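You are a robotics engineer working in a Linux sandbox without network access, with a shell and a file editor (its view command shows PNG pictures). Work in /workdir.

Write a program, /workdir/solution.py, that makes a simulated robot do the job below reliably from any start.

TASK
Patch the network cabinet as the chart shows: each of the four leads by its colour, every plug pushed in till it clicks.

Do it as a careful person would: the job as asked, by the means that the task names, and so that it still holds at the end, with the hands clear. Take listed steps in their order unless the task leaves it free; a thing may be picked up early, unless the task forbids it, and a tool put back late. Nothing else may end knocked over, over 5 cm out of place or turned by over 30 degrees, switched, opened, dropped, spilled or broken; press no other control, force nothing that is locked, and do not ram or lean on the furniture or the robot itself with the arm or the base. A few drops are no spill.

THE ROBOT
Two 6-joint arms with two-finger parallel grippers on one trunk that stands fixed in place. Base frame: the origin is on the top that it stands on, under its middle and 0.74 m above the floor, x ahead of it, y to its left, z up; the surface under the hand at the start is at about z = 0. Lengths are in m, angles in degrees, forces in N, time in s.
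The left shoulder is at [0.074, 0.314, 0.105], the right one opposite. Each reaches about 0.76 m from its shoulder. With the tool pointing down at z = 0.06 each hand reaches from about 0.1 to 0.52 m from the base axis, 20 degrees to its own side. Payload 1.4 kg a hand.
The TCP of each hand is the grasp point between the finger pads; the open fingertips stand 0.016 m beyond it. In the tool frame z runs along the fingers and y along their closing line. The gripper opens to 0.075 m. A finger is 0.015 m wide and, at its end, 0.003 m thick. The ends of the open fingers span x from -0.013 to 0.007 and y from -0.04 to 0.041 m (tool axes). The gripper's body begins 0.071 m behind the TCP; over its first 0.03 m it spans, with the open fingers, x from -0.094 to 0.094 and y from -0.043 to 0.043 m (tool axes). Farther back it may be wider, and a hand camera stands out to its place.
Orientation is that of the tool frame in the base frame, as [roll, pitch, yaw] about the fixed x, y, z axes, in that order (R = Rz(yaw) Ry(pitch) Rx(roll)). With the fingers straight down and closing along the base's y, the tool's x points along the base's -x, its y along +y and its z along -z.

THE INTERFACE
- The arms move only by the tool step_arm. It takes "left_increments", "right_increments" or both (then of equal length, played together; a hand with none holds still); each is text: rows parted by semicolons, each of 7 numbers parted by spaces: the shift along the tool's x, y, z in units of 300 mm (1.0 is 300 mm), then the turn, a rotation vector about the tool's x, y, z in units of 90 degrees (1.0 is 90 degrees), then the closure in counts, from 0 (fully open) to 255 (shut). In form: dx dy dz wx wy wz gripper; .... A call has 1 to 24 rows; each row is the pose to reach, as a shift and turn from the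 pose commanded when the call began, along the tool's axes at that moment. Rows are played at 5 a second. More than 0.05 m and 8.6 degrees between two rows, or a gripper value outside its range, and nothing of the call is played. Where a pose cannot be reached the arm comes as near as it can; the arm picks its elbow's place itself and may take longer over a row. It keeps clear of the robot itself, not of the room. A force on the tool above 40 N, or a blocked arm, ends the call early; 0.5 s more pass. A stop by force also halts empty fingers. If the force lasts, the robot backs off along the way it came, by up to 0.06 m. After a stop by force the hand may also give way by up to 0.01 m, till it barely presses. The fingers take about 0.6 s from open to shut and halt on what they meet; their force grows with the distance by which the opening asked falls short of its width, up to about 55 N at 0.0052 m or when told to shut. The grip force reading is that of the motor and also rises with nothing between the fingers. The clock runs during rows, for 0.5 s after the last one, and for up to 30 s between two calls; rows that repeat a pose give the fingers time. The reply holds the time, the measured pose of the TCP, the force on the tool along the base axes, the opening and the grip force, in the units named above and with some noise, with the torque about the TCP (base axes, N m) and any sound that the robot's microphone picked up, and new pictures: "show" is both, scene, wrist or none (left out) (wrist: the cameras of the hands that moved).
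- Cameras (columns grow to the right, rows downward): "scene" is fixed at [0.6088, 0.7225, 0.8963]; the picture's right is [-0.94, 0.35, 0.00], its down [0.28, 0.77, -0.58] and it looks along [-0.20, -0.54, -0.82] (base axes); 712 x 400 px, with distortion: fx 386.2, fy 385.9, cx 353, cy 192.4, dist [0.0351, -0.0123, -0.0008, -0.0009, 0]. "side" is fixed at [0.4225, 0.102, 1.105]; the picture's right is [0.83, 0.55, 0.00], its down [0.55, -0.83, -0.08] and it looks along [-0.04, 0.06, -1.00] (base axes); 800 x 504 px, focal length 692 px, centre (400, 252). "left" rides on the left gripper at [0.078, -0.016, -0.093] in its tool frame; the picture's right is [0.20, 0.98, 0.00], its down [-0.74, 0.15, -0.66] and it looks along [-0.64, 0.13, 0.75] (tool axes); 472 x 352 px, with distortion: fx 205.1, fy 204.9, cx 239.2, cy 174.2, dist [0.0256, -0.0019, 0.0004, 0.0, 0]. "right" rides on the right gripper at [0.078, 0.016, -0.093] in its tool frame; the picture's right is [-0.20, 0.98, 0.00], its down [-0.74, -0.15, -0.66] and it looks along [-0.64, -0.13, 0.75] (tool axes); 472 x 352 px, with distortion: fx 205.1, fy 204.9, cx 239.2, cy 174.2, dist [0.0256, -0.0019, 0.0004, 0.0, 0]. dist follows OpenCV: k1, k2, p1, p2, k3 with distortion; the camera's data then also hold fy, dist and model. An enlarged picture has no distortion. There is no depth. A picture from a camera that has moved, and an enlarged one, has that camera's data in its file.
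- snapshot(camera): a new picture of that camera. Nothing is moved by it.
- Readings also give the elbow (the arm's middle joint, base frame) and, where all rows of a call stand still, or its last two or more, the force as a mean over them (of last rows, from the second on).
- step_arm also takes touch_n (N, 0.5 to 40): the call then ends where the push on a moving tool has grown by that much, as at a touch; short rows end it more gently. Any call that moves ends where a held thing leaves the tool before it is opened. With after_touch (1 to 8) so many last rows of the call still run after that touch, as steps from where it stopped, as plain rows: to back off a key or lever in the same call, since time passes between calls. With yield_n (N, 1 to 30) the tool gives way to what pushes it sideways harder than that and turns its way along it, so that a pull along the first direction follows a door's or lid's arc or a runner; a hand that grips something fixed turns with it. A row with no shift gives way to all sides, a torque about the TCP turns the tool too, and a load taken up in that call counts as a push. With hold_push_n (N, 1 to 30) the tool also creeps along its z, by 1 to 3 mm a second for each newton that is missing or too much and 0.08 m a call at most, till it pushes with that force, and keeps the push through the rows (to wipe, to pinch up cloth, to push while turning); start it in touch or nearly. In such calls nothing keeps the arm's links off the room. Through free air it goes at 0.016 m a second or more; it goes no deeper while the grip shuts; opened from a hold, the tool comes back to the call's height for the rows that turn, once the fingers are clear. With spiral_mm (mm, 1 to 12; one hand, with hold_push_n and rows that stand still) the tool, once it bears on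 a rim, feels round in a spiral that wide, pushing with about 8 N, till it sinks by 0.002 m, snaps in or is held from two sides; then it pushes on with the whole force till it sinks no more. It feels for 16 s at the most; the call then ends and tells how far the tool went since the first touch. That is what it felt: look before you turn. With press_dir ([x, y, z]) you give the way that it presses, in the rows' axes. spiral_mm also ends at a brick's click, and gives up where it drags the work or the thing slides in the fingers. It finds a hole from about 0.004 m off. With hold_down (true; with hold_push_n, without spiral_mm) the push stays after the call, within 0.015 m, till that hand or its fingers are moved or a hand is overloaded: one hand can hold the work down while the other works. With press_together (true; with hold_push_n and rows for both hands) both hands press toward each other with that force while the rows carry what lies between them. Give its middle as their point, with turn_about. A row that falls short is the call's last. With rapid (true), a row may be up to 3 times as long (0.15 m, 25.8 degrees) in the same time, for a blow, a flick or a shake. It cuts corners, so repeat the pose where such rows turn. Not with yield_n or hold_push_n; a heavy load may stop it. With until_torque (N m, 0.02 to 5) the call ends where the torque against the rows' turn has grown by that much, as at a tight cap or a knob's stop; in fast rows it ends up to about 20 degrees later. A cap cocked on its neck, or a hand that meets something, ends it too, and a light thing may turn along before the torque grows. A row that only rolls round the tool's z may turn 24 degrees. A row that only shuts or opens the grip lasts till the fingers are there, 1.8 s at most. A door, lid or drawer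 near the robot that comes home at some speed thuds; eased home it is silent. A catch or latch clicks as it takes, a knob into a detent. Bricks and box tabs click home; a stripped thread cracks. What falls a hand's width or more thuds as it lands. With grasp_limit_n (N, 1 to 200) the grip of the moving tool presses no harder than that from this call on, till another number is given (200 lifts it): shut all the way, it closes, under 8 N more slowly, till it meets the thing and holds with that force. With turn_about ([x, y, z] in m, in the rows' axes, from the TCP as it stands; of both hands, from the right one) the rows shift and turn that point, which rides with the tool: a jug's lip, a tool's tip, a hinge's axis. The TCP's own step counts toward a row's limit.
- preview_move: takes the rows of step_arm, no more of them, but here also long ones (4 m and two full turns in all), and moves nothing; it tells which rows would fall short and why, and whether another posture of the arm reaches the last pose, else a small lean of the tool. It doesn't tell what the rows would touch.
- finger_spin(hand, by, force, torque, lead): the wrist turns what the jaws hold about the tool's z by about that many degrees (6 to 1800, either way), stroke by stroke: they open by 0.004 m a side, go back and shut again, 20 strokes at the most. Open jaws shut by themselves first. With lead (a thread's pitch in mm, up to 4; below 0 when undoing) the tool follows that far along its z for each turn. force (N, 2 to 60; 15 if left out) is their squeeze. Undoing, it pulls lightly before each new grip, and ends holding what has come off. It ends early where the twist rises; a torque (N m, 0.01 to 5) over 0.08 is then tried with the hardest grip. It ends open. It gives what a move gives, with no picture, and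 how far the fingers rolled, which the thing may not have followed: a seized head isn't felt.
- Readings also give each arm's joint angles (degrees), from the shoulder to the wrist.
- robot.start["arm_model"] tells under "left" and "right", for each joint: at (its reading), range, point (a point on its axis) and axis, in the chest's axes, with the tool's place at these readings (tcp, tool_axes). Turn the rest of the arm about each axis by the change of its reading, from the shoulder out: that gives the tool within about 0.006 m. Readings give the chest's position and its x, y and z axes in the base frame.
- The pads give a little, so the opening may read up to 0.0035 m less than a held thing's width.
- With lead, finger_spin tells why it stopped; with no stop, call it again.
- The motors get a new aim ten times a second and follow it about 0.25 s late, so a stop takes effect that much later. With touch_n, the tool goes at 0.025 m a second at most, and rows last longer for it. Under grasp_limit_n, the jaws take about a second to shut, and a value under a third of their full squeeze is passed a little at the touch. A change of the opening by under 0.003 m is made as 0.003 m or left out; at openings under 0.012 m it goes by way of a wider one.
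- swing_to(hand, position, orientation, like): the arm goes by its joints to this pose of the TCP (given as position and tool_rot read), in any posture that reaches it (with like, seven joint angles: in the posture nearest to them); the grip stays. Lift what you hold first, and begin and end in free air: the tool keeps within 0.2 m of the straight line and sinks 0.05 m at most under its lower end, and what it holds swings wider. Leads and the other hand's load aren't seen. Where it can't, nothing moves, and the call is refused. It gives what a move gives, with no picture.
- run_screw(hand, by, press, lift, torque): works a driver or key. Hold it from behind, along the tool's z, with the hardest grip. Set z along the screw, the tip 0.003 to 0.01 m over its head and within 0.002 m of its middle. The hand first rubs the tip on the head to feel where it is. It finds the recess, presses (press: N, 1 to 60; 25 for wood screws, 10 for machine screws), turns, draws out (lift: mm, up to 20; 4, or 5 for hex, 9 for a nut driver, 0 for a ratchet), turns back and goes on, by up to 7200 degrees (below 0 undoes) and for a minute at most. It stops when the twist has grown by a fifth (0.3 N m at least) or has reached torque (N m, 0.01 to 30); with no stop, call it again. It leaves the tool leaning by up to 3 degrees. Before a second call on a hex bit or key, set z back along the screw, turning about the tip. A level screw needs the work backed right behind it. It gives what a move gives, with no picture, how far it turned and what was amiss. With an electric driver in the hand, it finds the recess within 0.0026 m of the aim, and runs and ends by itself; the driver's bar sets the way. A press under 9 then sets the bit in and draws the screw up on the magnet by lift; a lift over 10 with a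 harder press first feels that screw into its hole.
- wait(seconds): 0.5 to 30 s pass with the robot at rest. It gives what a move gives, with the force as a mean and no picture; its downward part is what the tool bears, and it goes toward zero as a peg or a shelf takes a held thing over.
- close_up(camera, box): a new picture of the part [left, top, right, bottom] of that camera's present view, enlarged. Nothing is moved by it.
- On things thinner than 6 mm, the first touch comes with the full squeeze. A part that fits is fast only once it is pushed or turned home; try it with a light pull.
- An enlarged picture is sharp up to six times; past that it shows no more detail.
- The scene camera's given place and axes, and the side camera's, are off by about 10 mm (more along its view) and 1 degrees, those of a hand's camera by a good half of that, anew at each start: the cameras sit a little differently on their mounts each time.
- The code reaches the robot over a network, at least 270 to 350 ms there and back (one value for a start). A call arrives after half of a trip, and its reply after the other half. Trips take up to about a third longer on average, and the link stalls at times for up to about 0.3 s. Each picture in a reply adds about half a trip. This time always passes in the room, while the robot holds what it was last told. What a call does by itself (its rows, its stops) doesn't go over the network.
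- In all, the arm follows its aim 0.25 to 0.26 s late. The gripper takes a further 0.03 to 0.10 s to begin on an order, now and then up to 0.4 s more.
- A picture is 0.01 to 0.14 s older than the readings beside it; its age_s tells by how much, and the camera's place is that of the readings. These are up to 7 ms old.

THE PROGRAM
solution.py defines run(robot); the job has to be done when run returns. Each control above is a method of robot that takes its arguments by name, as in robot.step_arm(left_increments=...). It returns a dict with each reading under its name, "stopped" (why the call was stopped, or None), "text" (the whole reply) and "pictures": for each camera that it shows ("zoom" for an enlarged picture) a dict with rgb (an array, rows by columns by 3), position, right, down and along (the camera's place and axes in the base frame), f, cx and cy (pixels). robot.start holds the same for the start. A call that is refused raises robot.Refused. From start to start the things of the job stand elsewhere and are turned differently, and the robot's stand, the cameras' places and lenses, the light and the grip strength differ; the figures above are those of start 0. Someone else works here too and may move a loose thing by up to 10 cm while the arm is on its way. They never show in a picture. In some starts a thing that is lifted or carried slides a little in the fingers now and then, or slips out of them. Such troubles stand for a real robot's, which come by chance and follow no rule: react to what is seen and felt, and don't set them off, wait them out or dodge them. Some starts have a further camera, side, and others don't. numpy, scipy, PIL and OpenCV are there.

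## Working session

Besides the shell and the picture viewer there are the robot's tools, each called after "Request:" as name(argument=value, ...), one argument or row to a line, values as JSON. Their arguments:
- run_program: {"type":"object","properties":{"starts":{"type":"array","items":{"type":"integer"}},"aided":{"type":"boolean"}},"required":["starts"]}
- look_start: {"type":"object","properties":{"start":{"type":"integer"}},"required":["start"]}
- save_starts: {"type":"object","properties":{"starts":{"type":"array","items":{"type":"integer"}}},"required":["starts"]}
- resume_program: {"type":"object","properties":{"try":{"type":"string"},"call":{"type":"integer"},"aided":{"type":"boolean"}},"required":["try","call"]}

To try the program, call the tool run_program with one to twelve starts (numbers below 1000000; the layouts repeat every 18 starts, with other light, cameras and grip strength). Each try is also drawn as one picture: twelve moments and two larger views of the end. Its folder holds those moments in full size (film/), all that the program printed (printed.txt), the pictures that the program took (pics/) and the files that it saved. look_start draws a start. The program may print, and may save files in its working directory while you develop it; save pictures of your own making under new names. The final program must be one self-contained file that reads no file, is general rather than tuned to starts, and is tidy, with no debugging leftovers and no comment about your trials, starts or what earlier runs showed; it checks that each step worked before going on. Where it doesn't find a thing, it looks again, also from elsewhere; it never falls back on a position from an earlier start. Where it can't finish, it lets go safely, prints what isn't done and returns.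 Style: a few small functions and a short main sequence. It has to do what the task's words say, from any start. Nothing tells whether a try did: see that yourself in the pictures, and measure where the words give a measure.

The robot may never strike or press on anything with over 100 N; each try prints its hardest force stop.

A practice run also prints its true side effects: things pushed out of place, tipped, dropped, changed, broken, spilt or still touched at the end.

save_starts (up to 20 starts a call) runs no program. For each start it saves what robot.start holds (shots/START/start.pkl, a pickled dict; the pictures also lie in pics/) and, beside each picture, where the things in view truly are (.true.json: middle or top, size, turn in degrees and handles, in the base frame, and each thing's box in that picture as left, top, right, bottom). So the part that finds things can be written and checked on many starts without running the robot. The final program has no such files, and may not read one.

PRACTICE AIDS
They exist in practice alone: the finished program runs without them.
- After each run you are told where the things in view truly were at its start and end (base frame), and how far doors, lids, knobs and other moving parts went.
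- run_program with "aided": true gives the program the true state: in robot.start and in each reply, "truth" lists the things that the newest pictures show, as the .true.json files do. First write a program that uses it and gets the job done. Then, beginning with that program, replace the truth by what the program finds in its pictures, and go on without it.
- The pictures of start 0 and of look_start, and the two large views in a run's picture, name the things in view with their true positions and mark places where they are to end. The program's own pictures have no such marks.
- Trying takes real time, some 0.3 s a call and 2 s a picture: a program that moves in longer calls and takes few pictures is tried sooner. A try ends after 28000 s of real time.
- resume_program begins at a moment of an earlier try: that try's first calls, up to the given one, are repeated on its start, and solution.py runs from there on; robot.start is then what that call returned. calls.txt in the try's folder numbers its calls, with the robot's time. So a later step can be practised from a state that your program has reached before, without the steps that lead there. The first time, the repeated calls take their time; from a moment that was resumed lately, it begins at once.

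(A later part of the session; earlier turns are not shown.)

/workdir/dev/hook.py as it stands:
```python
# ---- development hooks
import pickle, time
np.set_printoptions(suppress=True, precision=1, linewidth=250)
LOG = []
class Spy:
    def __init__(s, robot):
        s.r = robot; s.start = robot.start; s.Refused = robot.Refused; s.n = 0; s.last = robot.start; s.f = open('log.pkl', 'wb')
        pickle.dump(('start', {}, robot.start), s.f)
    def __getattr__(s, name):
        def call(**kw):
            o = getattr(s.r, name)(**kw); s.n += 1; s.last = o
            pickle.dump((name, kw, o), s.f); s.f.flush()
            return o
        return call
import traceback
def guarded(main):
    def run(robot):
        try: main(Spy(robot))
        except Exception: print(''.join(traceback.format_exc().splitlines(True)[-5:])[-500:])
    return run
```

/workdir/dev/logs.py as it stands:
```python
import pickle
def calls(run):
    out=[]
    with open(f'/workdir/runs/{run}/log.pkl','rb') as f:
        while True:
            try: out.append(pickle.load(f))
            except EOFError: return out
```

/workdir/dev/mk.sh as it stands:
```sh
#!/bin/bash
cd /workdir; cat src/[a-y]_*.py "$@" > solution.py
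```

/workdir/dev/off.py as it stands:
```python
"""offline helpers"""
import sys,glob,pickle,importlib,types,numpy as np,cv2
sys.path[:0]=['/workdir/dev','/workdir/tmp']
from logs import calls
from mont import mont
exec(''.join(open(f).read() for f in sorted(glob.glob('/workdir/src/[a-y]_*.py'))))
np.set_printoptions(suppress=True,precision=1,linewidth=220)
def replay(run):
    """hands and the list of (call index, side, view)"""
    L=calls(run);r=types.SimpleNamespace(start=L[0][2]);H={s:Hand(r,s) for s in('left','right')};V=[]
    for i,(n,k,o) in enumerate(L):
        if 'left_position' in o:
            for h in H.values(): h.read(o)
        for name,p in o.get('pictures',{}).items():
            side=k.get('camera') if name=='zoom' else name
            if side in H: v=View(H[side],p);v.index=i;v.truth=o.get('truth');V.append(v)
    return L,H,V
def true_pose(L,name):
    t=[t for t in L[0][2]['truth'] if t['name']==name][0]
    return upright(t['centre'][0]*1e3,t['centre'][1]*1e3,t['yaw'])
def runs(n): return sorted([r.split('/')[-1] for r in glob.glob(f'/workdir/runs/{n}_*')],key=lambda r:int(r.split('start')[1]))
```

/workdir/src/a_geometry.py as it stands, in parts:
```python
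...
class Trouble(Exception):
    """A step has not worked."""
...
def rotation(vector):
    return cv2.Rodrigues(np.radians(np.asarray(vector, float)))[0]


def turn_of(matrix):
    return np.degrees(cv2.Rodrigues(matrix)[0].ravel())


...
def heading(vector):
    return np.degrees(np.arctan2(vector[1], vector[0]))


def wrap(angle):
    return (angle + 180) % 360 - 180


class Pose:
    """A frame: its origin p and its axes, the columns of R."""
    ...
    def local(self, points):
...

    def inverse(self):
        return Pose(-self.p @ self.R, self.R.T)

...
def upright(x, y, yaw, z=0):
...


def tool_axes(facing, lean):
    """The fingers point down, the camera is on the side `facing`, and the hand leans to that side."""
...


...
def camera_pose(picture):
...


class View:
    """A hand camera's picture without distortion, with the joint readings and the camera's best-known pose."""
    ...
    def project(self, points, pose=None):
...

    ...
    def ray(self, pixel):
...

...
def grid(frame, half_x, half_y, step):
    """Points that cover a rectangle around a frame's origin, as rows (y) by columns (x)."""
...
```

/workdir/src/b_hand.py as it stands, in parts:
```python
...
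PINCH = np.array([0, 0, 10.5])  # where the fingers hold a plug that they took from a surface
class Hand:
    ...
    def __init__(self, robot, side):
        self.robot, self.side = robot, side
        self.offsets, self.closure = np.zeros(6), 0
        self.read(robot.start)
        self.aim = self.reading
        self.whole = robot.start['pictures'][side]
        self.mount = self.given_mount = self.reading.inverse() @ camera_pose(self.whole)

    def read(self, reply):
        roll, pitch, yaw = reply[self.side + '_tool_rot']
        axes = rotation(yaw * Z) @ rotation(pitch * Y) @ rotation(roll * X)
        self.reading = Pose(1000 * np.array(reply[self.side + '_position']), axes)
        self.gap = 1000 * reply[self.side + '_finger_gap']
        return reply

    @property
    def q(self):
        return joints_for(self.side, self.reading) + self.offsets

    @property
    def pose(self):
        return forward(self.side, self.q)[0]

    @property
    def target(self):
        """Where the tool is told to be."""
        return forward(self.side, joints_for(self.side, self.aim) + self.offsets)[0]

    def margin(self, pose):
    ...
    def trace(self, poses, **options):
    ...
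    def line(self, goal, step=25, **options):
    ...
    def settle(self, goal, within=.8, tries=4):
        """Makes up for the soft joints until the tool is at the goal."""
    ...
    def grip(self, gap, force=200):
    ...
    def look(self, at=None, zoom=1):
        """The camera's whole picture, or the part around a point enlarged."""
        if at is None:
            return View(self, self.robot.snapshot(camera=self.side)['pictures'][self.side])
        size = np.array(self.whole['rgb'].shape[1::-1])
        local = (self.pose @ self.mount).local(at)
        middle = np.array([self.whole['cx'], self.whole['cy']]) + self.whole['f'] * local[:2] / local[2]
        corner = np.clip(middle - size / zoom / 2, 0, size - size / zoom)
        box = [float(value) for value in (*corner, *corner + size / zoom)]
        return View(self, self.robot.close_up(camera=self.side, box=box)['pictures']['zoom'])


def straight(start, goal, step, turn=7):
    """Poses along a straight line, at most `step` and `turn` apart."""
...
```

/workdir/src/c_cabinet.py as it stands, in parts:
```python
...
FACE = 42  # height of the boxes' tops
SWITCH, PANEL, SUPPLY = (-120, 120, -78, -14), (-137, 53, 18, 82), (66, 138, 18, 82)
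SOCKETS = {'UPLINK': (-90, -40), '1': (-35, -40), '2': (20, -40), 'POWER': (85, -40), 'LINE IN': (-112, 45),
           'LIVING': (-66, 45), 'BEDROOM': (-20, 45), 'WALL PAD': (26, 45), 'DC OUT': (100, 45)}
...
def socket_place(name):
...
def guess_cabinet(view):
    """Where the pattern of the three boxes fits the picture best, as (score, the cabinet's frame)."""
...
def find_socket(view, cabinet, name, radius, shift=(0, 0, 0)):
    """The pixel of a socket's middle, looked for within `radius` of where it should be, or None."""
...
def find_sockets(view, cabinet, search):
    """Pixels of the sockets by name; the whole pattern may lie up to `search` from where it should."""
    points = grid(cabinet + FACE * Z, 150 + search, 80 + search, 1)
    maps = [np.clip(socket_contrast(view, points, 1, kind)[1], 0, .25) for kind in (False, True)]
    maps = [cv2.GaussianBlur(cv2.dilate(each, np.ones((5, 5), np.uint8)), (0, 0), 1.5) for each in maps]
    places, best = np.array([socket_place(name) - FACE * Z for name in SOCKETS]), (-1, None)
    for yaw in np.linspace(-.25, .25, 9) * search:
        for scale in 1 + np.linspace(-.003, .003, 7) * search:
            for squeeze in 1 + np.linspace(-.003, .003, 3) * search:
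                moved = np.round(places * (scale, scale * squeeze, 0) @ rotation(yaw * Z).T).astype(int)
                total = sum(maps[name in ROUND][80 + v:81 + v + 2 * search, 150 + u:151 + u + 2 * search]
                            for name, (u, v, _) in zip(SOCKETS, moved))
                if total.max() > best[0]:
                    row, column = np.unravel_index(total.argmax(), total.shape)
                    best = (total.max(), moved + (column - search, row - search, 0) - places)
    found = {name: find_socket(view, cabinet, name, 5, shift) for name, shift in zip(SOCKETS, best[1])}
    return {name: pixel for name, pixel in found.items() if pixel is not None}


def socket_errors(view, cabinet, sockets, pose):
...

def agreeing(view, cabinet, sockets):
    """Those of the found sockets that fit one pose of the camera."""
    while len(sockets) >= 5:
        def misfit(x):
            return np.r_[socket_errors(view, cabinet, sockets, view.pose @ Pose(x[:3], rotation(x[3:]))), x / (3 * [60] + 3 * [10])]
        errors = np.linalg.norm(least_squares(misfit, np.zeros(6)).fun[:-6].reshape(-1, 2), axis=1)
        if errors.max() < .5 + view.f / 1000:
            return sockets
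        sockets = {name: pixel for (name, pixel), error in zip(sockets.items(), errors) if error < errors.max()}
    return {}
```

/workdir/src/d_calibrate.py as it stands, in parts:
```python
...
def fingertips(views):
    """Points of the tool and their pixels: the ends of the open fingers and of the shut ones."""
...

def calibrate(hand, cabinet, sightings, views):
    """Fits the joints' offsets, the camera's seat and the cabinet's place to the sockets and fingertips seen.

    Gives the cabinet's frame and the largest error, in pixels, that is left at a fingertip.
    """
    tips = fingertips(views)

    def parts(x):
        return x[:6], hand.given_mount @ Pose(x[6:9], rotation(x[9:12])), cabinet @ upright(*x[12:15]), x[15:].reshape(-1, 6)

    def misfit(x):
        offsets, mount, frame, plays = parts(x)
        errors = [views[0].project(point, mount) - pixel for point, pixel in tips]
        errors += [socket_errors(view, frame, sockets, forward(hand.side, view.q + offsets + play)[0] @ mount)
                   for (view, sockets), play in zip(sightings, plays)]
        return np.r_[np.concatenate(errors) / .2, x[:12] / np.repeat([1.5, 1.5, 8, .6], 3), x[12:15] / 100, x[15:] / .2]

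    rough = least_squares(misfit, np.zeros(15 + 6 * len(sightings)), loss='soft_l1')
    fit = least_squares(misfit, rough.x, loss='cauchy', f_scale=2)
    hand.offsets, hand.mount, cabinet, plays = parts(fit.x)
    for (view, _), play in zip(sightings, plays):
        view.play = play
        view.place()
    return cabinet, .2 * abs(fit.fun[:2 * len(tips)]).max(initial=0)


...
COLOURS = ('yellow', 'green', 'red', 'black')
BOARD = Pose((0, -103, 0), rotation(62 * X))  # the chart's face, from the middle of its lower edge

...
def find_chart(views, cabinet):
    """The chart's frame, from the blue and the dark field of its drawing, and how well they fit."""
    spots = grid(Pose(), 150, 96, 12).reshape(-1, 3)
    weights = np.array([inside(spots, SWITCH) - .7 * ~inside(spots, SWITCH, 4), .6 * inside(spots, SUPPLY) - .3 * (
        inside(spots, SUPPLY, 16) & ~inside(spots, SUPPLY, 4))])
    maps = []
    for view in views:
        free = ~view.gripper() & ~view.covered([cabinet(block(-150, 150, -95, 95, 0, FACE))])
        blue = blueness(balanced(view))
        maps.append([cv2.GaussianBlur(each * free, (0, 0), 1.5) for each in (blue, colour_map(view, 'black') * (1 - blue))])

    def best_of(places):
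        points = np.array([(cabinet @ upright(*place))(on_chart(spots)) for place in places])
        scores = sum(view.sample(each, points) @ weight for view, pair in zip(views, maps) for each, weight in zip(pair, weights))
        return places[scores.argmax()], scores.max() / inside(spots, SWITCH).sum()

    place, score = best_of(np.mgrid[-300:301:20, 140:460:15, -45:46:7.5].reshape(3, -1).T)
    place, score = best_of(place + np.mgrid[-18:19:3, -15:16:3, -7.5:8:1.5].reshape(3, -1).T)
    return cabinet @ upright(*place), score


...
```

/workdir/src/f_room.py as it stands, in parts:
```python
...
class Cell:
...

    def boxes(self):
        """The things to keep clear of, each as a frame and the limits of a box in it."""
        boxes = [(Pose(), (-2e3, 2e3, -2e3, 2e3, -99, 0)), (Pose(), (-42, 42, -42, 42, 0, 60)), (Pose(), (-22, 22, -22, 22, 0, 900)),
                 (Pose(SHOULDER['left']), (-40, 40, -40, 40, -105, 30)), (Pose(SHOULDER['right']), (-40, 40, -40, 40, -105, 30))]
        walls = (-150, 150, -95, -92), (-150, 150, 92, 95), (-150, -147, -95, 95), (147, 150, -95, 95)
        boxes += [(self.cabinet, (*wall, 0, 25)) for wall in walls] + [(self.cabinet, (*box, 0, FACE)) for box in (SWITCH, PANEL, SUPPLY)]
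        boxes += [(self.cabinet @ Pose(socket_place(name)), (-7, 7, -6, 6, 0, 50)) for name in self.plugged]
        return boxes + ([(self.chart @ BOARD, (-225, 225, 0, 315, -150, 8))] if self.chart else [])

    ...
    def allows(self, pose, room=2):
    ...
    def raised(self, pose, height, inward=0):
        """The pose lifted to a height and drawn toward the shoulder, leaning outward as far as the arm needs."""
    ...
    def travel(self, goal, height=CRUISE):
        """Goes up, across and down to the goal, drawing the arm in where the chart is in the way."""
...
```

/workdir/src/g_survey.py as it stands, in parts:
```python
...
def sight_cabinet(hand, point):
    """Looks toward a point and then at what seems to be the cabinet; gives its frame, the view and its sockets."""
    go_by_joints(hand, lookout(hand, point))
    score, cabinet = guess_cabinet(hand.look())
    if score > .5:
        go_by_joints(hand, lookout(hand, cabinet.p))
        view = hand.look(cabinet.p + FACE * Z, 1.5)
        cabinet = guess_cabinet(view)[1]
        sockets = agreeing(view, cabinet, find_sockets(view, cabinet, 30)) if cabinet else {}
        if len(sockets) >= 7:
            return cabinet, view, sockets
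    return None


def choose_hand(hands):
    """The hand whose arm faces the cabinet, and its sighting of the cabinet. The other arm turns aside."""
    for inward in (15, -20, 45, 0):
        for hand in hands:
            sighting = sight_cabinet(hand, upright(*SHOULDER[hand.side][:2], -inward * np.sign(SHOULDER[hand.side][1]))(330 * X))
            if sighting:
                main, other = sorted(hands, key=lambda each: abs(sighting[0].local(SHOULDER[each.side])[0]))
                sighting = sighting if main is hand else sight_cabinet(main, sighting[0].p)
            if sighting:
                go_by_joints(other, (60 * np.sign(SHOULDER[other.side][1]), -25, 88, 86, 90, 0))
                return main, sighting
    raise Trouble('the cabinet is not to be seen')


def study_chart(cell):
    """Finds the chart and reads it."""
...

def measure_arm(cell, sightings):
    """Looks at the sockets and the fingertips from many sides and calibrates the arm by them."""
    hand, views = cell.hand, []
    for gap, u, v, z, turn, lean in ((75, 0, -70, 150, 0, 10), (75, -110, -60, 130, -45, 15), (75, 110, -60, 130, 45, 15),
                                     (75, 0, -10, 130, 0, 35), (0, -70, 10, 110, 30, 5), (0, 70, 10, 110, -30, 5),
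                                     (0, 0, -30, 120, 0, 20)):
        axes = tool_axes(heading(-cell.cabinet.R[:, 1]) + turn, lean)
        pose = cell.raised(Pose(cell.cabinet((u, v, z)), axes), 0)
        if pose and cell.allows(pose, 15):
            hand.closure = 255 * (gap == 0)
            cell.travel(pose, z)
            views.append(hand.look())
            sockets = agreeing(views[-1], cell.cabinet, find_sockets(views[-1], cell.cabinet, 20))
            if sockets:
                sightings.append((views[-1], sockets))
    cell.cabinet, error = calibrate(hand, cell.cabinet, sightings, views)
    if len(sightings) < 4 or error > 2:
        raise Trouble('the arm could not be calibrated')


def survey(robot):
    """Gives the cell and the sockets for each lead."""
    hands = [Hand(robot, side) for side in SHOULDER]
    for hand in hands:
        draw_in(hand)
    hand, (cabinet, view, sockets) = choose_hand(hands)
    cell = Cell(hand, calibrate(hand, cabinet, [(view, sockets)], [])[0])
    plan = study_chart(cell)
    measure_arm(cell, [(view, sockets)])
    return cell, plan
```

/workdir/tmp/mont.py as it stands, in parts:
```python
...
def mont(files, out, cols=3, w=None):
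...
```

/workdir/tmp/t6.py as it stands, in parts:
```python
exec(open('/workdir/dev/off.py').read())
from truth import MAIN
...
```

Request:
run_program(
  starts=[1,2,5,13],
  aided=true,
)

```text
start 1: the program ran to its end; ended at 33 s after 22 calls; force stops 0; side effects: none; picture: runs/014_start1/film.png
truly, at the start (base frame, m): yellow lead middle [0.273, -0.112, 0.003]; yellow plug middle [0.164, -0.132, 0.006], turned -68.0 degrees; yellow plug middle [0.18, -0.173, 0.006], turned -68.0 degrees; green lead middle [0.22, 0.038, 0.003]; green plug middle [0.116, 0.001, 0.006], turned -59.0 degrees; green plug middle [0.139, -0.037, 0.006], turned -59.0 degrees; red lead middle [0.327, -0.628, 0.003]; red plug middle [0.219, -0.605, 0.006], turned -91.0 degrees; red plug middle [0.219, -0.649, 0.006], turned -91.0 degrees; black lead middle [0.162, -0.645, 0.003]; black plug middle [0.077, -0.579, 0.006], turned -83.0 degrees; black plug middle [0.082, -0.623, 0.006], turned -83.0 degrees; patch chart middle [0.499, -0.332, 0.133], turned -98.0 degrees; network cabinet middle [0.241, -0.385, 0.021], turned -99.0 degrees
truly, at the end (base frame, m): yellow lead middle [0.273, -0.112, 0.003]; yellow plug middle [0.164, -0.132, 0.006], turned -68.0 degrees; yellow plug middle [0.18, -0.173, 0.006], turned -68.0 degrees; green lead middle [0.22, 0.038, 0.003]; green plug middle [0.116, 0.001, 0.006], turned -59.0 degrees; green plug middle [0.139, -0.037, 0.006], turned -59.0 degrees; red lead middle [0.327, -0.628, 0.003]; red plug middle [0.219, -0.605, 0.006], turned -91.0 degrees; red plug middle [0.219, -0.649, 0.006], turned -91.0 degrees; black lead middle [0.162, -0.645, 0.003]; black plug middle [0.077, -0.579, 0.006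], turned -83.0 degrees; black plug middle [0.082, -0.623, 0.006], turned -83.0 degrees; network cabinet middle [0.241, -0.385, 0.021], turned -99.0 degrees; patch chart middle [0.499, -0.332, 0.133], turned -98.0 degrees
    hand, (cabinet, view, sockets) = choose_hand(hands)
                                     ~~~~~~~~~~~^^^^^^^
  File "solution.py", line 656, in choose_hand
    raise Trouble('the cabinet is not to be seen')
<run_path>.Trouble: the cabinet is not to be seen

start 2: the program ran to its end; ended at 48 s after 36 calls; force stops 0; side effects: none; picture: runs/014_start2/film.png
truly, at the start (base frame, m): yellow lead middle [0.659, 0.252, 0.003]; yellow plug middle [0.589, 0.337, 0.006], turned -129.0 degrees; yellow plug middle [0.561, 0.303, 0.006], turned -129.0 degrees; green lead middle [0.554, 0.399, 0.003]; green plug middle [0.48, 0.479, 0.006], turned -130.0 degrees; green plug middle [0.452, 0.445, 0.006], turned -130.0 degrees; red lead middle [0.291, -0.029, 0.003]; red plug middle [0.206, 0.041, 0.006], turned -118.0 degrees; red plug middle [0.185, 0.002, 0.006], turned -118.0 degrees; black lead middle [0.188, -0.117, 0.003]; black plug middle [0.123, -0.03, 0.006], turned -132.0 degrees; black plug middle [0.094, -0.063, 0.006], turned -132.0 degrees; network cabinet middle [0.403, 0.156, 0.021], turned -119.0 degrees; patch chart middle [0.648, -0.027, 0.133], turned -145.0 degrees
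truly, at the end (base frame, m): yellow lead middle [0.659, 0.252, 0.003]; yellow plug middle [0.589, 0.337, 0.006], turned -129.0 degrees; yellow plug middle [0.561, 0.303, 0.006], turned -129.0 degrees; green lead middle [0.554, 0.399, 0.003]; green plug middle [0.48, 0.479, 0.006], turned -130.0 degrees; green plug middle [0.452, 0.445, 0.006], turned -130.0 degrees; red lead middle [0.291, -0.029, 0.003]; red plug middle [0.206, 0.041, 0.006], turned -118.0 degrees; red plug middle [0.185, 0.002, 0.006], turned -118.0 degrees; black lead middle [0.188, -0.117, 0.003]; black plug middle [0.123, -0.03, 0.006], turned -132.0 degrees; black plug middle [0.094, -0.063, 0.006], turned -132.0 degrees; network cabinet middle [0.403, 0.156, 0.021], turned -119.0 degrees
    hand, (cabinet, view, sockets) = choose_hand(hands)
                                     ~~~~~~~~~~~^^^^^^^
  File "solution.py", line 656, in choose_hand
    raise Trouble('the cabinet is not to be seen')
<run_path>.Trouble: the cabinet is not to be seen

start 5: the program ran to its end; ended at 49 s after 31 calls; force stops 0; side effects: none; picture: runs/014_start5/film.png
truly, at the start (base frame, m): yellow lead middle [0.208, -0.05, 0.003]; yellow plug middle [0.165, -0.152, 0.006], turned -34.0 degrees; green lead middle [0.163, 0.137, 0.003]; green plug middle [0.126, 0.033, 0.006], turned -8.0 degrees; green plug middle [0.17, 0.026, 0.006], turned -8.0 degrees; red lead middle [0.68, -0.257, 0.003]; red plug middle [0.589, -0.312, 0.006], turned -54.0 degrees; red plug middle [0.615, -0.348, 0.006], turned -54.0 degrees; black lead middle [0.532, -0.394, 0.003]; black plug middle [0.425, -0.424, 0.006], turned -45.0 degrees; black plug middle [0.456, -0.455, 0.006], turned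 -45.0 degrees; network cabinet middle [0.44, -0.16, 0.021], turned -61.0 degrees; patch chart middle [0.684, -0.021, 0.133], turned -46.0 degrees
truly, at the end (base frame, m): yellow lead middle [0.208, -0.05, 0.003]; yellow plug middle [0.165, -0.152, 0.006], turned -34.0 degrees; green lead middle [0.163, 0.137, 0.003]; green plug middle [0.126, 0.033, 0.006], turned -8.0 degrees; green plug middle [0.17, 0.026, 0.006], turned -8.0 degrees; red lead middle [0.68, -0.257, 0.003]; red plug middle [0.589, -0.312, 0.006], turned -54.0 degrees; red plug middle [0.615, -0.348, 0.006], turned -54.0 degrees; black lead middle [0.532, -0.394, 0.003]; black plug middle [0.425, -0.424, 0.006], turned -45.0 degrees; black plug middle [0.456, -0.455, 0.006], turned -45.0 degrees; network cabinet middle [0.44, -0.16, 0.021], turned -61.0 degrees; patch chart middle [0.684, -0.021, 0.133], turned -46.0 degrees
cal [9] 0 0.0 [-0.   0.4  0.3  0.6  0.2 -0.1] [ 0.2  2.2 -0.9]
cal [9, 8, 8, 7, 7, 6, 9] 7 3.2 [-0.  -0.1  0.4  0.9 -0.2 -1.3] [3.8 5.  3.6]
    measure_arm(cell, [(view, sockets)])
    ~~~~~~~~~~~^^^^^^^^^^^^^^^^^^^^^^^^^
  File "solution.py", line 689, in measure_arm
    raise Trouble('the arm could not be calibrated')
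<run_path>.Trouble: the arm could not be calibrated

start 13: the program ran to its end; ended at 45 s after 27 calls; force stops 0; side effects: none; picture: runs/014_start13/film.png
truly, at the start (base frame, m): yellow lead middle [0.411, 0.289, 0.005]; yellow plug middle [0.32, 0.359, 0.006], turned -116.0 degrees; yellow plug middle [0.307, 0.312, 0.006], turned -121.0 degrees; green lead middle [0.404, 0.336, 0.003]; green plug middle [0.403, 0.444, 0.006], turned -164.0 degrees; green plug middle [0.36, 0.438, 0.006], turned -170.0 degrees; red lead middle [0.123, -0.012, 0.003]; red plug middle [0.085, 0.091, 0.006], turned -148.0 degrees; red plug middle [0.048, 0.068, 0.006], turned -148.0 degrees; black lead middle [0.194, -0.198, 0.003]; black plug middle [0.122, -0.117, 0.006], turned -127.0 degrees; black plug middle [0.096, -0.152, 0.006], turned -127.0 degrees; network cabinet middle [0.308, 0.108, 0.021], turned -135.0 degrees; patch chart middle [0.577, 0.011, 0.133], turned -136.0 degrees
truly, at the end (base frame, m): yellow lead middle [0.411, 0.289, 0.005]; yellow plug middle [0.32, 0.359, 0.006], turned -116.0 degrees; yellow plug middle [0.307, 0.312, 0.006], turned -121.0 degrees; green lead middle [0.404, 0.336, 0.003]; green plug middle [0.403, 0.444, 0.006], turned -164.0 degrees; green plug middle [0.36, 0.438, 0.006], turned -170.0 degrees; red lead middle [0.123, -0.012, 0.003]; red plug middle [0.085, 0.091, 0.006], turned -148.0 degrees; red plug middle [0.048, 0.068, 0.006], turned -148.0 degrees; black lead middle [0.194, -0.198, 0.003]; black plug middle [0.122, -0.117, 0.006], turned -127.0 degrees; black plug middle [0.096, -0.152, 0.006], turned -127.0 degrees; network cabinet middle [0.308, 0.108, 0.021], turned -135.0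 degrees; patch chart middle [0.577, 0.011, 0.133], turned -136.0 degrees
cal [8] 0 0.0 [-0.   0.4  0.6  0.2 -1.7  0.5] [ 0.  -2.4  1.4]
cal [8, 8, 9, 7, 7, 5, 5, 9] 7 0.2 [-0.   0.4  0.1  0.6 -1.4  0.7] [ 5.7 -1.4  4.4]
left [-2.9  0.4] [0.1] [ 0.5 12. ] [0.2] LINE IN/UPLINK BEDROOM/1 WALL PAD/2 DC OUT/POWER None
```

```bash
cd /workdir && ls runs/014_start1/pics runs/014_start2/pics | grep png | tr '\n' ' '; python3 tmp/mont.py tmp/m.png 5 380 $(ls runs/014_start1/pics/*.png | grep -v 000_ | head -10) $(ls runs/014_start2/pics/*.png | grep -v 000_ | head -10)
```

```text
000_left.png 000_right.png 000_scene.png 000_side.png 010_left.png 012_right.png 015_left.png 017_right.png 020_left.png 022_right.png 025_left.png 027_right.png 000_left.png 000_right.png 000_scene.png 000_side.png 010_left.png 012_zoom.png 015_right.png 017_zoom.png 020_left.png 022_zoom.png 025_right.png 027_left.png 029_zoom.png 032_right.png 034_zoom.png 036_left.png 039_zoom.png 041_right.png 044_zoom.png 
```

View /workdir/tmp/m.png

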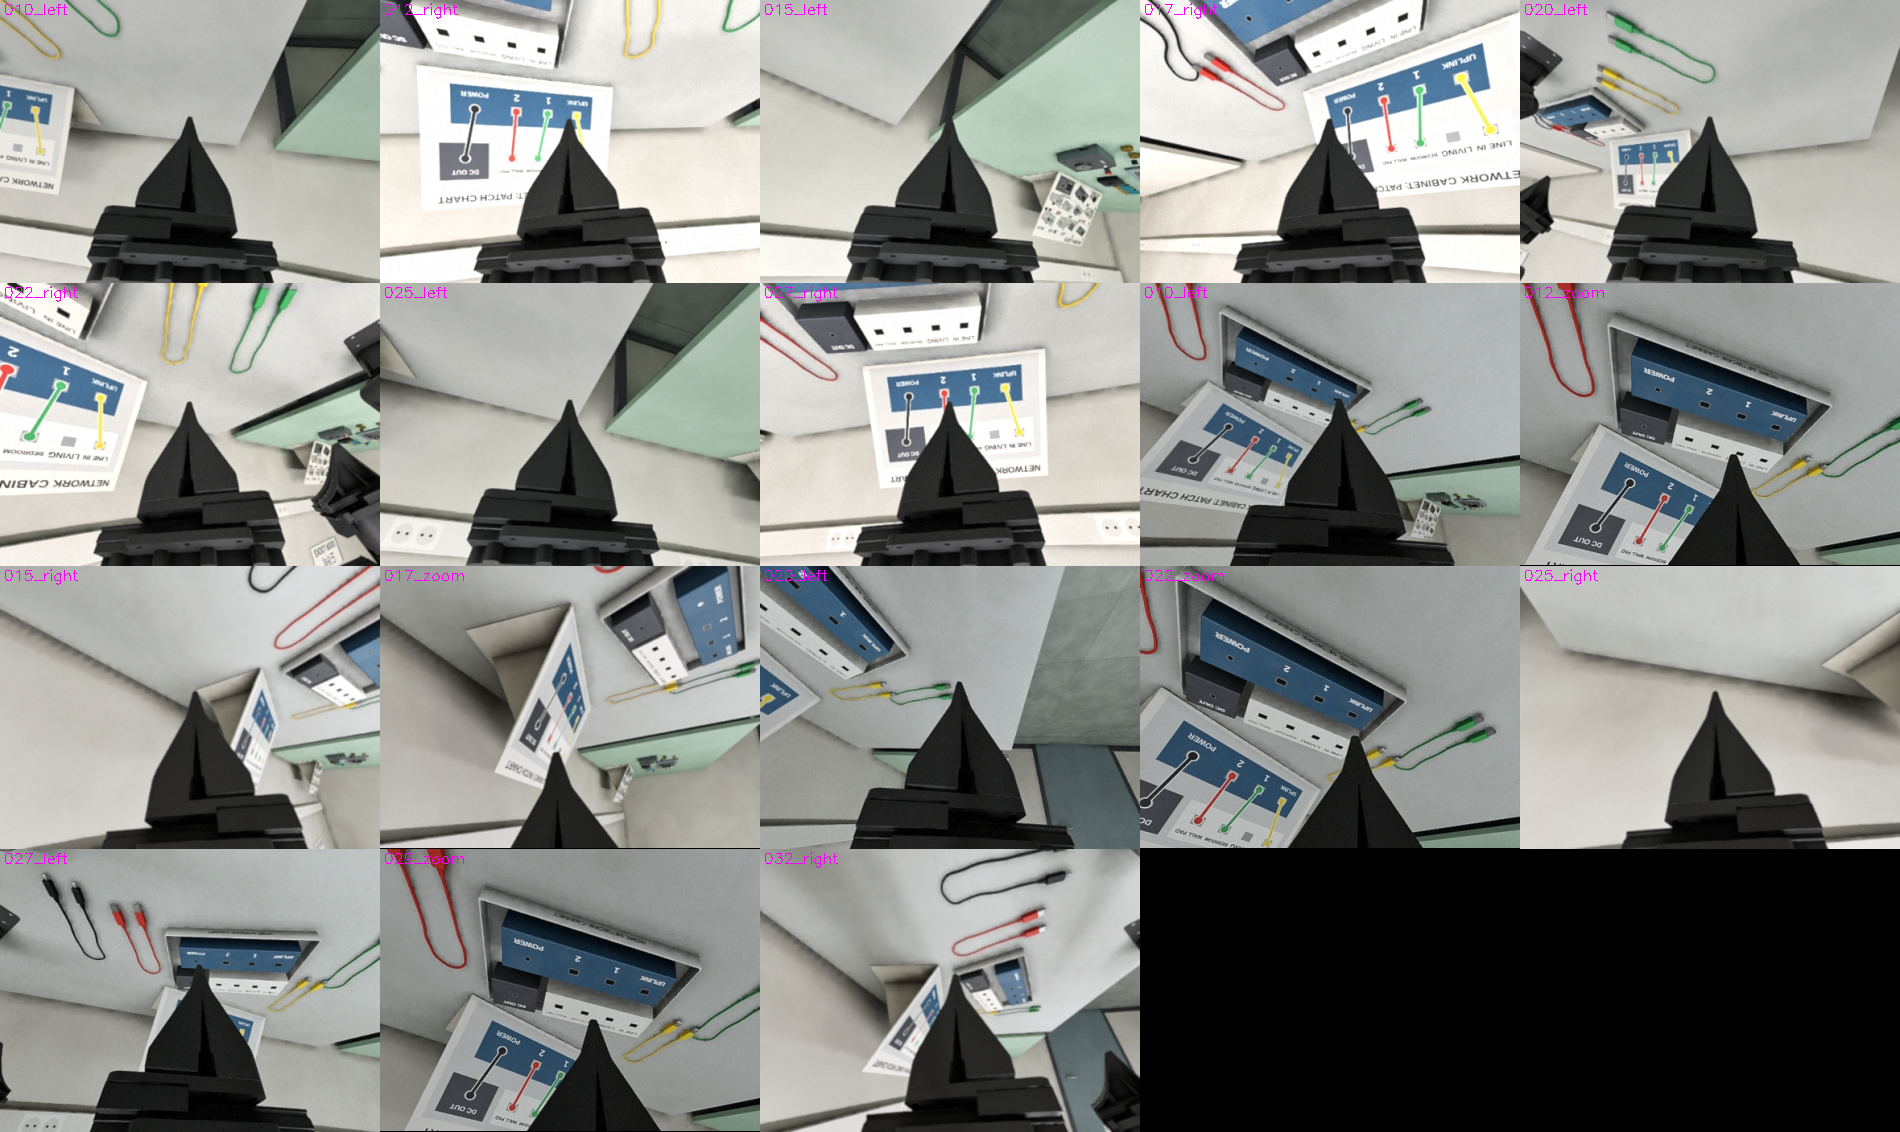

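```bash
cd /workdir && cat > tmp/t7.py <<'EOF'
exec(open('/workdir/dev/off.py').read())
L,H,V=replay('014_start2');T=true_pose(L,'network cabinet');ims=[]
for v in V:
    if v.f<250 or v.hand.side!='left': continue
    sc,c=guess_cabinet(v);d=T.inverse()@c;s=find_sockets(v,c,30);s2=find_sockets(v,T,30)
    print(v.index,'%.2f'%sc,d.p[:2],turn_of(d.R)[2],len(s),len(agreeing(v,c,s)),len(s2),len(agreeing(v,T,s2)))
    im=cv2.resize(v.rgb,None,fx=2,fy=2)[...,::-1].copy()
    for n in SOCKETS:
        cv2.circle(im,tuple((2*v.project(c(socket_place(n)))).astype(int)),3,(0,0,255),-1);cv2.circle(im,tuple((2*v.project(T(socket_place(n)))).astype(int)),3,(0,255,0),-1)
    for p in s.values(): cv2.circle(im,tuple((2*p).astype(int)),9,(255,0,255),1)
    ims.append(im)
mont(ims[:2],'tmp/m.png',2,800)
EOF
python3 tmp/t7.py
```

```text
10 0.66 [16.  45.4] -4.999999999999992 6 6 3 0
18 0.72 [ 9.7 36.2] -8.999999999999984 6 6 2 0
24 0.64 [13.5 49.8] -4.999999999999992 6 6 3 0
32 0.63 [16.  45.4] -4.999999999999992 6 6 3 0
```

View /workdir/tmp/m.png

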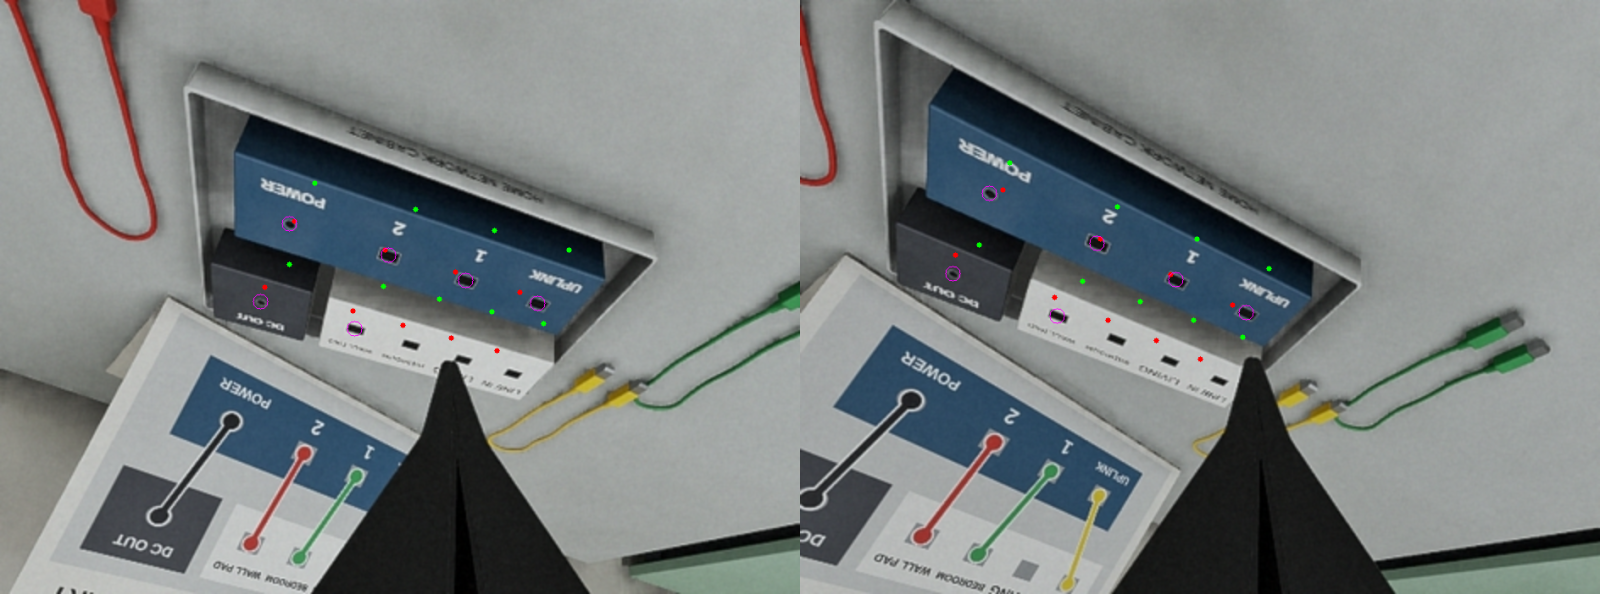

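```bash
cd /workdir && python3 - <<'EOF'
s=open('/workdir/src/c_cabinet.py').read()
s=s.replace("points = grid(cabinet + FACE * Z, 150 + search, 80 + search, 1)","points = grid(cabinet @ Pose(FACE * Z), 150 + search, 80 + search, 1)")
i=s.index('def agreeing')
s=s[:i]+'''def agreeing(view, cabinet, sockets):
    """Those of the found sockets that fit one pose of the camera, and the cabinet's frame as they show it."""
    while len(sockets) >= 5:
        def misfit(x):
            return np.r_[socket_errors(view, cabinet, sockets, view.pose @ Pose(x[:3], rotation(x[3:]))), x / np.repeat([60, 10], 3)]
        fit = least_squares(misfit, np.zeros(6))
        errors = np.linalg.norm(fit.fun[:-6].reshape(-1, 2), axis=1)
        if errors.max() < .5 + view.f / 1000:
            return sockets, view.pose @ (view.pose @ Pose(fit.x[:3], rotation(fit.x[3:]))).inverse() @ cabinet
        sockets = {name: pixel for (name, pixel), error in zip(sockets.items(), errors) if error < errors.max()}
    return {}, None


def match_sockets(view, cabinet, search):
    """The pixels of five or more sockets by name, or nothing."""
    for radius in (search, 4):
        sockets, cabinet = agreeing(view, cabinet, find_sockets(view, cabinet, radius)) if cabinet else ({}, None)
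    return sockets
'''
open('/workdir/src/c_cabinet.py','w').write(s)
s=open('/workdir/src/g_survey.py').read()
s=s.replace('''        cabinet = guess_cabinet(view)[1]
        sockets = agreeing(view, cabinet, find_sockets(view, cabinet, 30)) if cabinet else {}
''','''        cabinet = guess_cabinet(view)[1]
        sockets = match_sockets(view, cabinet, 30)
''')
s=s.replace("agreeing(views[-1], cell.cabinet, find_sockets(views[-1], cell.cabinet, 20))","match_sockets(views[-1], cell.cabinet, 20)")
s=s.replace("    for inward in (15, -20, 45, 0):\n","    for inward, far in ((15, 300), (-20, 230), (40, 230), (-20, 380), (45, 380)):\n").replace("(330 * X))","(far * X))")
open('/workdir/src/g_survey.py','w').write(s)
s=open('/workdir/src/d_calibrate.py').read()
s=s.replace("BOARD = Pose((0, -103, 0), rotation(62 * X))  # the chart's face, from the middle of its lower edge","BOARD = Pose(R=rotation(62 * X))  # the chart's face; the chart's frame is at the middle of its lower edge")
s=s.replace("-300:301:20, 140:460:15, -45:46:7.5","-300:301:20, 90:370:15, -45:46:7.5")
open('/workdir/src/d_calibrate.py','w').write(s)
EOF
cat > tmp/t7.py <<'EOF'
exec(open('/workdir/dev/off.py').read())
L,H,V=replay('014_start2')
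for v in V:
    if v.f>250: print(v.hand.side,len(match_sockets(v,guess_cabinet(v)[1],30)),end=' ')
ims=[]
for run in('014_start5','014_start13'):
    L,H,V=replay(run);vs=[v for v in V if v.f<250][-7:]
    print([round(v.gap,1) for v in vs])
    for g in (vs[:4],vs[4:]):
        b=np.max([v.rgb for v in g],axis=0);im=cv2.resize(b[110:210,130:350],None,fx=4,fy=4,interpolation=cv2.INTER_CUBIC)[...,::-1].copy()
        for pt,px in fingertips(g): cv2.circle(im,tuple(((px-(130,110)+.5)*4).astype(int)),3,(0,0,255),-1)
        ims.append(im)
mont(ims,'tmp/m.png',2,700)
EOF
python3 tmp/t7.py
```

```text
left 9 right 0 left 9 left 9 right 0 left 8 right 0 [74.7, 74.7, 74.7, 74.7, 0.0, 0.0, 0.0]
[74.8, 74.8, 74.8, 74.8, 0.0, 0.0, 0.0]
```

View /workdir/tmp/m.png

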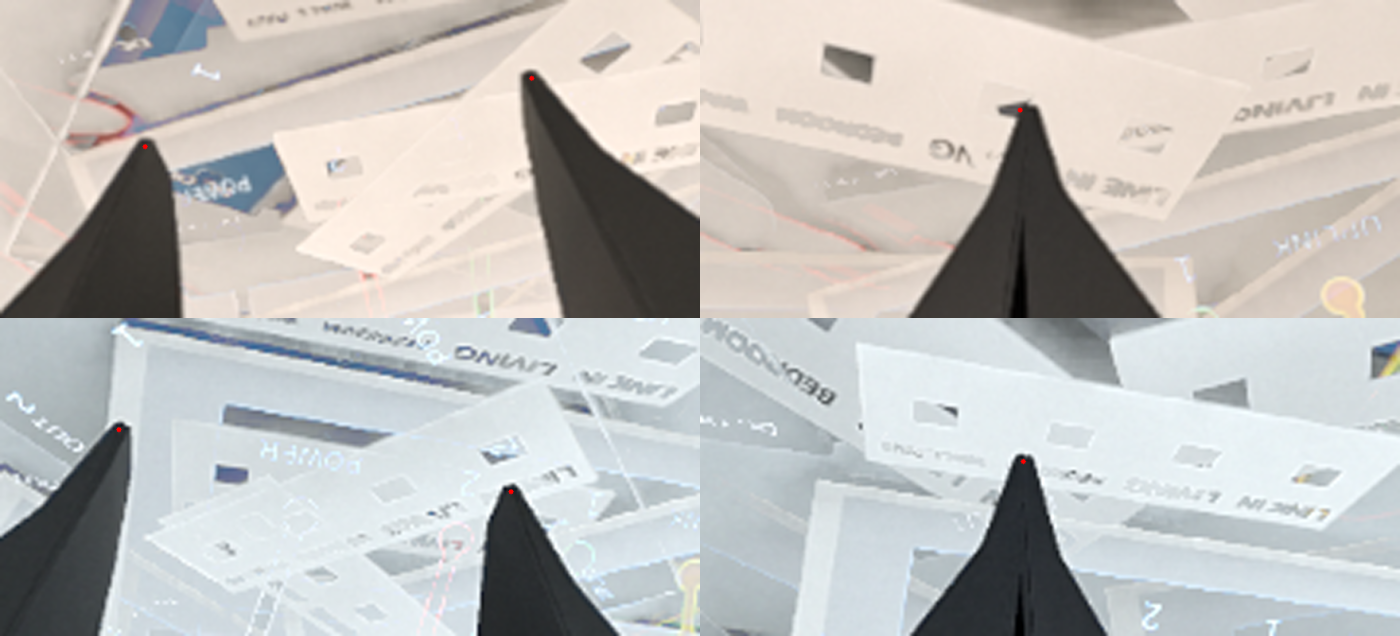

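```bash
cd /workdir && python3 - <<'EOF'
s=open('/workdir/src/b_hand.py').read()
s=s.replace("camera_pose(self.whole)\n","camera_pose(self.whole)\n        self.views = [View(self, self.whole)]\n")
s=s.replace("            return View(self, self.robot.snapshot(camera=self.side)['pictures'][self.side])\n","            self.views.append(View(self, self.robot.snapshot(camera=self.side)['pictures'][self.side]))\n            return self.views[-1]\n")
open('/workdir/src/b_hand.py','w').write(s)
s=open('/workdir/src/d_calibrate.py').read()
s=s.replace("def calibrate(hand, cabinet, sightings, views):","def calibrate(hand, cabinet, sightings, tips=()):").replace("    tips = fingertips(views)\n\n","").replace("errors = [views[0].project(point, mount)","errors = [hand.views[0].project(point, mount)")
open('/workdir/src/d_calibrate.py','w').write(s)
s=open('/workdir/src/g_survey.py').read()
i=s.index('def measure_arm');j=s.index('def survey')
s=s[:i]+'''def measure_arm(cell, sightings):
    """Looks at the sockets and the fingertips from many sides and calibrates the arm by them."""
    hand = cell.hand
    for shift in ((0, 0, 0), (25, -20, 10), (-25, -35, 5)):
        for closure, place, turn, lean in ((0, (0, -70, 150), 0, 10), (0, (-110, -60, 130), -45, 15), (0, (110, -60, 130), 45, 15),
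                                           (0, (0, -10, 130), 0, 35), (255, (-70, 10, 110), 30, 5), (255, (70, 10, 110), -30, 5),
                                           (255, (0, -30, 120), 0, 20)):
            pose = cell.raised(Pose(cell.cabinet(np.add(place, shift)), tool_axes(cell.front + turn, lean)), 0)
            if pose and cell.allows(pose, 15):
                hand.closure = closure
                cell.travel(pose, place[2])
                view = hand.look()
                sightings.append((view, match_sockets(view, cell.cabinet, 20)))
        sightings = [each for each in sightings if each[1]]
        cell.cabinet, error = calibrate(hand, cell.cabinet, sightings, fingertips(hand.views))
        if len(sightings) >= 5 and error < 1.2:
            return
    raise Trouble('the arm could not be calibrated')


'''+s[j:]
s=s.replace("calibrate(hand, cabinet, [(view, sockets)], [])[0]","calibrate(hand, cabinet, [(view, sockets)])[0]")
s=s.replace("    plan = study_chart(cell)\n    measure_arm(cell, [(view, sockets)])\n    return cell, plan","    plan = study_chart(cell)\n    measure_arm(cell, [(view, sockets)])\n    return cell, plan")
open('/workdir/src/g_survey.py','w').write(s)
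s=open('/workdir/src/f_room.py').read()
s=s.replace('''    def boxes(self):''','''    @property
    def front(self):
        """The heading from the cabinet's back to its front."""
        return heading(-self.cabinet.R[:, 1])

    def boxes(self):''')
open('/workdir/src/f_room.py','w').write(s)
EOF
cat > src/h_handle.py <<'EOF'


# ------------------------------------------------------------------ handling a plug

LIGHT, FIRM = 4, 50  # grips: a plug can turn in the light one


def pinching(point, axes):
    """The tool's pose with its pinch at a point."""
    return Pose(point - axes @ PINCH, axes)


def best_grasp(cell, plug):
    """The cost and pose of the best grasp. Below a cost of 10 the camera is over the nose and the hand is upright."""
    options = []
    for reverse in (0, 180):
        for lean in (0, -8, 8, -16, 16, -24, 24, 32, 40):
            for aside in (0, -8, 8, -16, 16):
                cost = reverse / 4 + max(lean, -lean / 2.5) * 1.1 + abs(aside) * 1.1
                options.append((cost, rotation(aside * plug.R[:, 0]) @ tool_axes(heading(plug.R[:, 0]) + reverse, lean)))
    for cost, axes in sorted(options, key=lambda option: option[0]):
        grasp = pinching(plug(-2 * X), axes)
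        if cell.allows(grasp) and cell.allows(grasp + 25 * Z):
            return cost, grasp
    return np.inf, None


def take(cell, grasp):
    """Sets the fingers down around a plug, grips it lightly and lifts it."""
    hand = cell.hand
    hand.line(grasp + 14 * Z)
    hand.settle(grasp + 14 * Z)
    hand.line(hand.target + (-19 * Z), 5, touch_n=8)
    hand.line(Pose(hand.target.p * (1, 1, 0) + (hand.pose.p[2] + 1) * Z, hand.target.R))
    hand.grip(0, LIGHT)
    hand.line(hand.target + 25 * Z, 10)


def turn_nose_down(cell, u):
    """Leans the held plug's nose on the back of the switch and carries the hand on until the plug is upright."""
    def at(v, z, lean):
        return pinching(cell.cabinet((u, SWITCH[3] + v, z)), tool_axes(cell.front, lean))

    hand = cell.hand
    cell.travel(at(45, 72, 43), 110)
    hand.line(at(32, 58, 43), 10)
    hand.settle(at(27, 52, 43), 1.5)
    drift = hand.target.p - hand.pose.p
    path = [hand.target] + [at(*stop) + drift for stop in ((12, 55, 43), (2, 57, 38), (-6, 57, 28), (-8, 57, 15))]
    hand.trace(sum((straight(a, b, 4, 4) for a, b in zip(path, path[1:])), []))
    note('turned')
    hand.line(at(12, 60, 15) + drift, 8)
    hand.line(at(14, 85, 15) + drift, 12)
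EOF
cat > dev/aid.py <<'EOF'
CELL = None
def truth_pose(robot, name):
    t = [t for t in robot.start['truth'] if t['name'] == name][0]
    return upright(t['centre'][0] * 1e3, t['centre'][1] * 1e3, t['yaw'])
def outside(cell, at=None, zoom=1, cam=None):
    """a picture from a fixed camera"""
    r = cell.hand.robot; cam = cam or ('side' if 'side' in cell.fixed else 'scene'); c = cell.fixed[cam]
    if at is None: return r.snapshot(camera=cam)
    size = np.array(c['rgb'].shape[1::-1]); l = camera_pose(c).local(at); m = np.array([c['cx'], c['cy']]) + c['f'] * l[:2] / l[2]
    k = np.clip(m - size / zoom / 2, 0, size - size / zoom)
    return r.close_up(camera=cam, box=[float(v) for v in (*k, *k + size / zoom)])
def true_plugs(cell, colour, reply):
    M = cell.cabinet @ cell.T.inverse()
    return [(M @ upright(*np.array(t['centre'][:2]) * 1e3, t['yaw'] - 90, t['centre'][2] * 1e3) @ Pose(-1.5 * X), t['tilt']) for t in reply['truth'] if t['name'] == colour + ' plug']
def prepare(robot):
    global CELL
    cell, plan = survey(robot); CELL = cell
    cell.T = truth_pose(robot, 'network cabinet'); cell.fixed = {k: v for k, v in robot.start['pictures'].items() if k in ('side', 'scene')}
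    return cell, plan
def note(tag, zoom=2.2):
    cell = CELL; h = cell.hand; o = outside(cell, cell.cabinet((0, 0, 40)) * .5 + h.pose.p * .5, zoom)
    ps = true_plugs(cell, cell.colour, o)
    print(' ', tag, 'pinch', cell.cabinet.local(h.pose(PINCH)), 'gap %.1f' % h.gap, *['| %s az %d tilt %d' % (cell.cabinet.local(p.p).round(), wrap(heading(p.R[:, 0]) - cell.front), t) for p, t in ps])
    return sorted(ps, key=lambda p: np.linalg.norm(p[0].p - h.pose.p))
EOF
cat > dev/s4.py <<'EOF'
def insert(cell, name, beta):
    h = cell.hand; axes = tool_axes(cell.front, beta); S = cell.cabinet(socket_place(name))
    h.grip(0, FIRM)
    hover = pinching(S + (29 + 10) * Z, axes)
    cell.travel(hover, 100); h.settle(hover)
    v = h.look(); z = h.look(S + 15 * Z, 3)
    px = find_socket(z, cell.cabinet, name, 6)
    if px is not None:
        r = z.ray(px); S2 = z.pose.p + r * (S[2] - z.pose.p[2]) / r[2]; print('  seen off', cell.cabinet.R.T @ (S2 - S)); hover = hover + (S2 - S)
    h.settle(hover + (-6 * Z))
    h.line(h.target + (-10 * Z), 3, touch_n=4); h.look(S + 10 * Z, 3); note('touch', 4)
    o = h.trace([h.target] * 10, hold_push_n=25, spiral_mm=4, press_dir=[float(x) for x in h.aim.R.T @ -Z])
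    print('  ', o.get('heard'), (o['stopped'] or '')[:150]); h.look(S + 10 * Z, 3); note('pushed', 4)
    h.aim = h.reading
    h.grip(30); h.line(h.target @ Pose(-40 * Z), 10)
@guarded
def run(robot):
    cell, plan = prepare(robot); h = cell.hand
    for colour, u in (('green', -40), ('red', 60)):
        cell.colour = colour
        for name in plan[colour]:
            ps = [p for p, t in true_plugs(cell, colour, outside(cell)) if t < 60 and p.p[2] < 52]
            (cost, grasp), plug = min([(best_grasp(cell, p), p) for p in ps], key=lambda e: e[0][0])
            print(colour, name, 'cost', cost)
            if cost > 10: return
            h.grip(32); cell.travel(grasp + 40 * Z); h.look(); h.look(plug.p, 3)
            take(cell, grasp); h.look(h.pose(PINCH), 3); note('lifted')
            turn_nose_down(cell, u); h.look(h.pose(PINCH), 3)
            p, t = note('up')[0]
            insert(cell, name, 15 + 90 - t if t > 45 else 15 + t)
            cell.plugged[name] = colour
            cell.travel(cell.raised(h.target, 160, 60)); note('away', 1.6); outside(cell, cell.cabinet.p, 2, 'scene')
EOF
dev/mk.sh dev/hook.py dev/aid.py dev/s4.py; python3 -c "import solution"; grep -h -o '"tilt": [0-9.]*' shots/13/pics/*side.true.json | sort | uniq -c; grep -o "plug in cab.*" runs/010_start13/printed.txt | head -3
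```

```text
      2 "tilt": 0
      1 "tilt": 88
      7 "tilt": 90
plug in cab [-111.7   46.7   66. ] -134.0 1 in tool [-4.8  2.3 15. ]
plug in cab [-111.7   46.7   66. ] -134.0 0 in tool [-5.5  2.2 14.2]
plug in cab [-111.7   46.7   66. ] -134.0 0 in tool [-6.8  2.4 13.3]
```

```bash
cd /workdir && sed -i 's/if t < 60 and p.p\[2\] < 52/if t > 30/; s/15 + 90 - t if t > 45 else 15 + t/15 + t/' dev/s4.py && dev/mk.sh dev/hook.py dev/aid.py dev/s4.py
```

```text
(no output)
```

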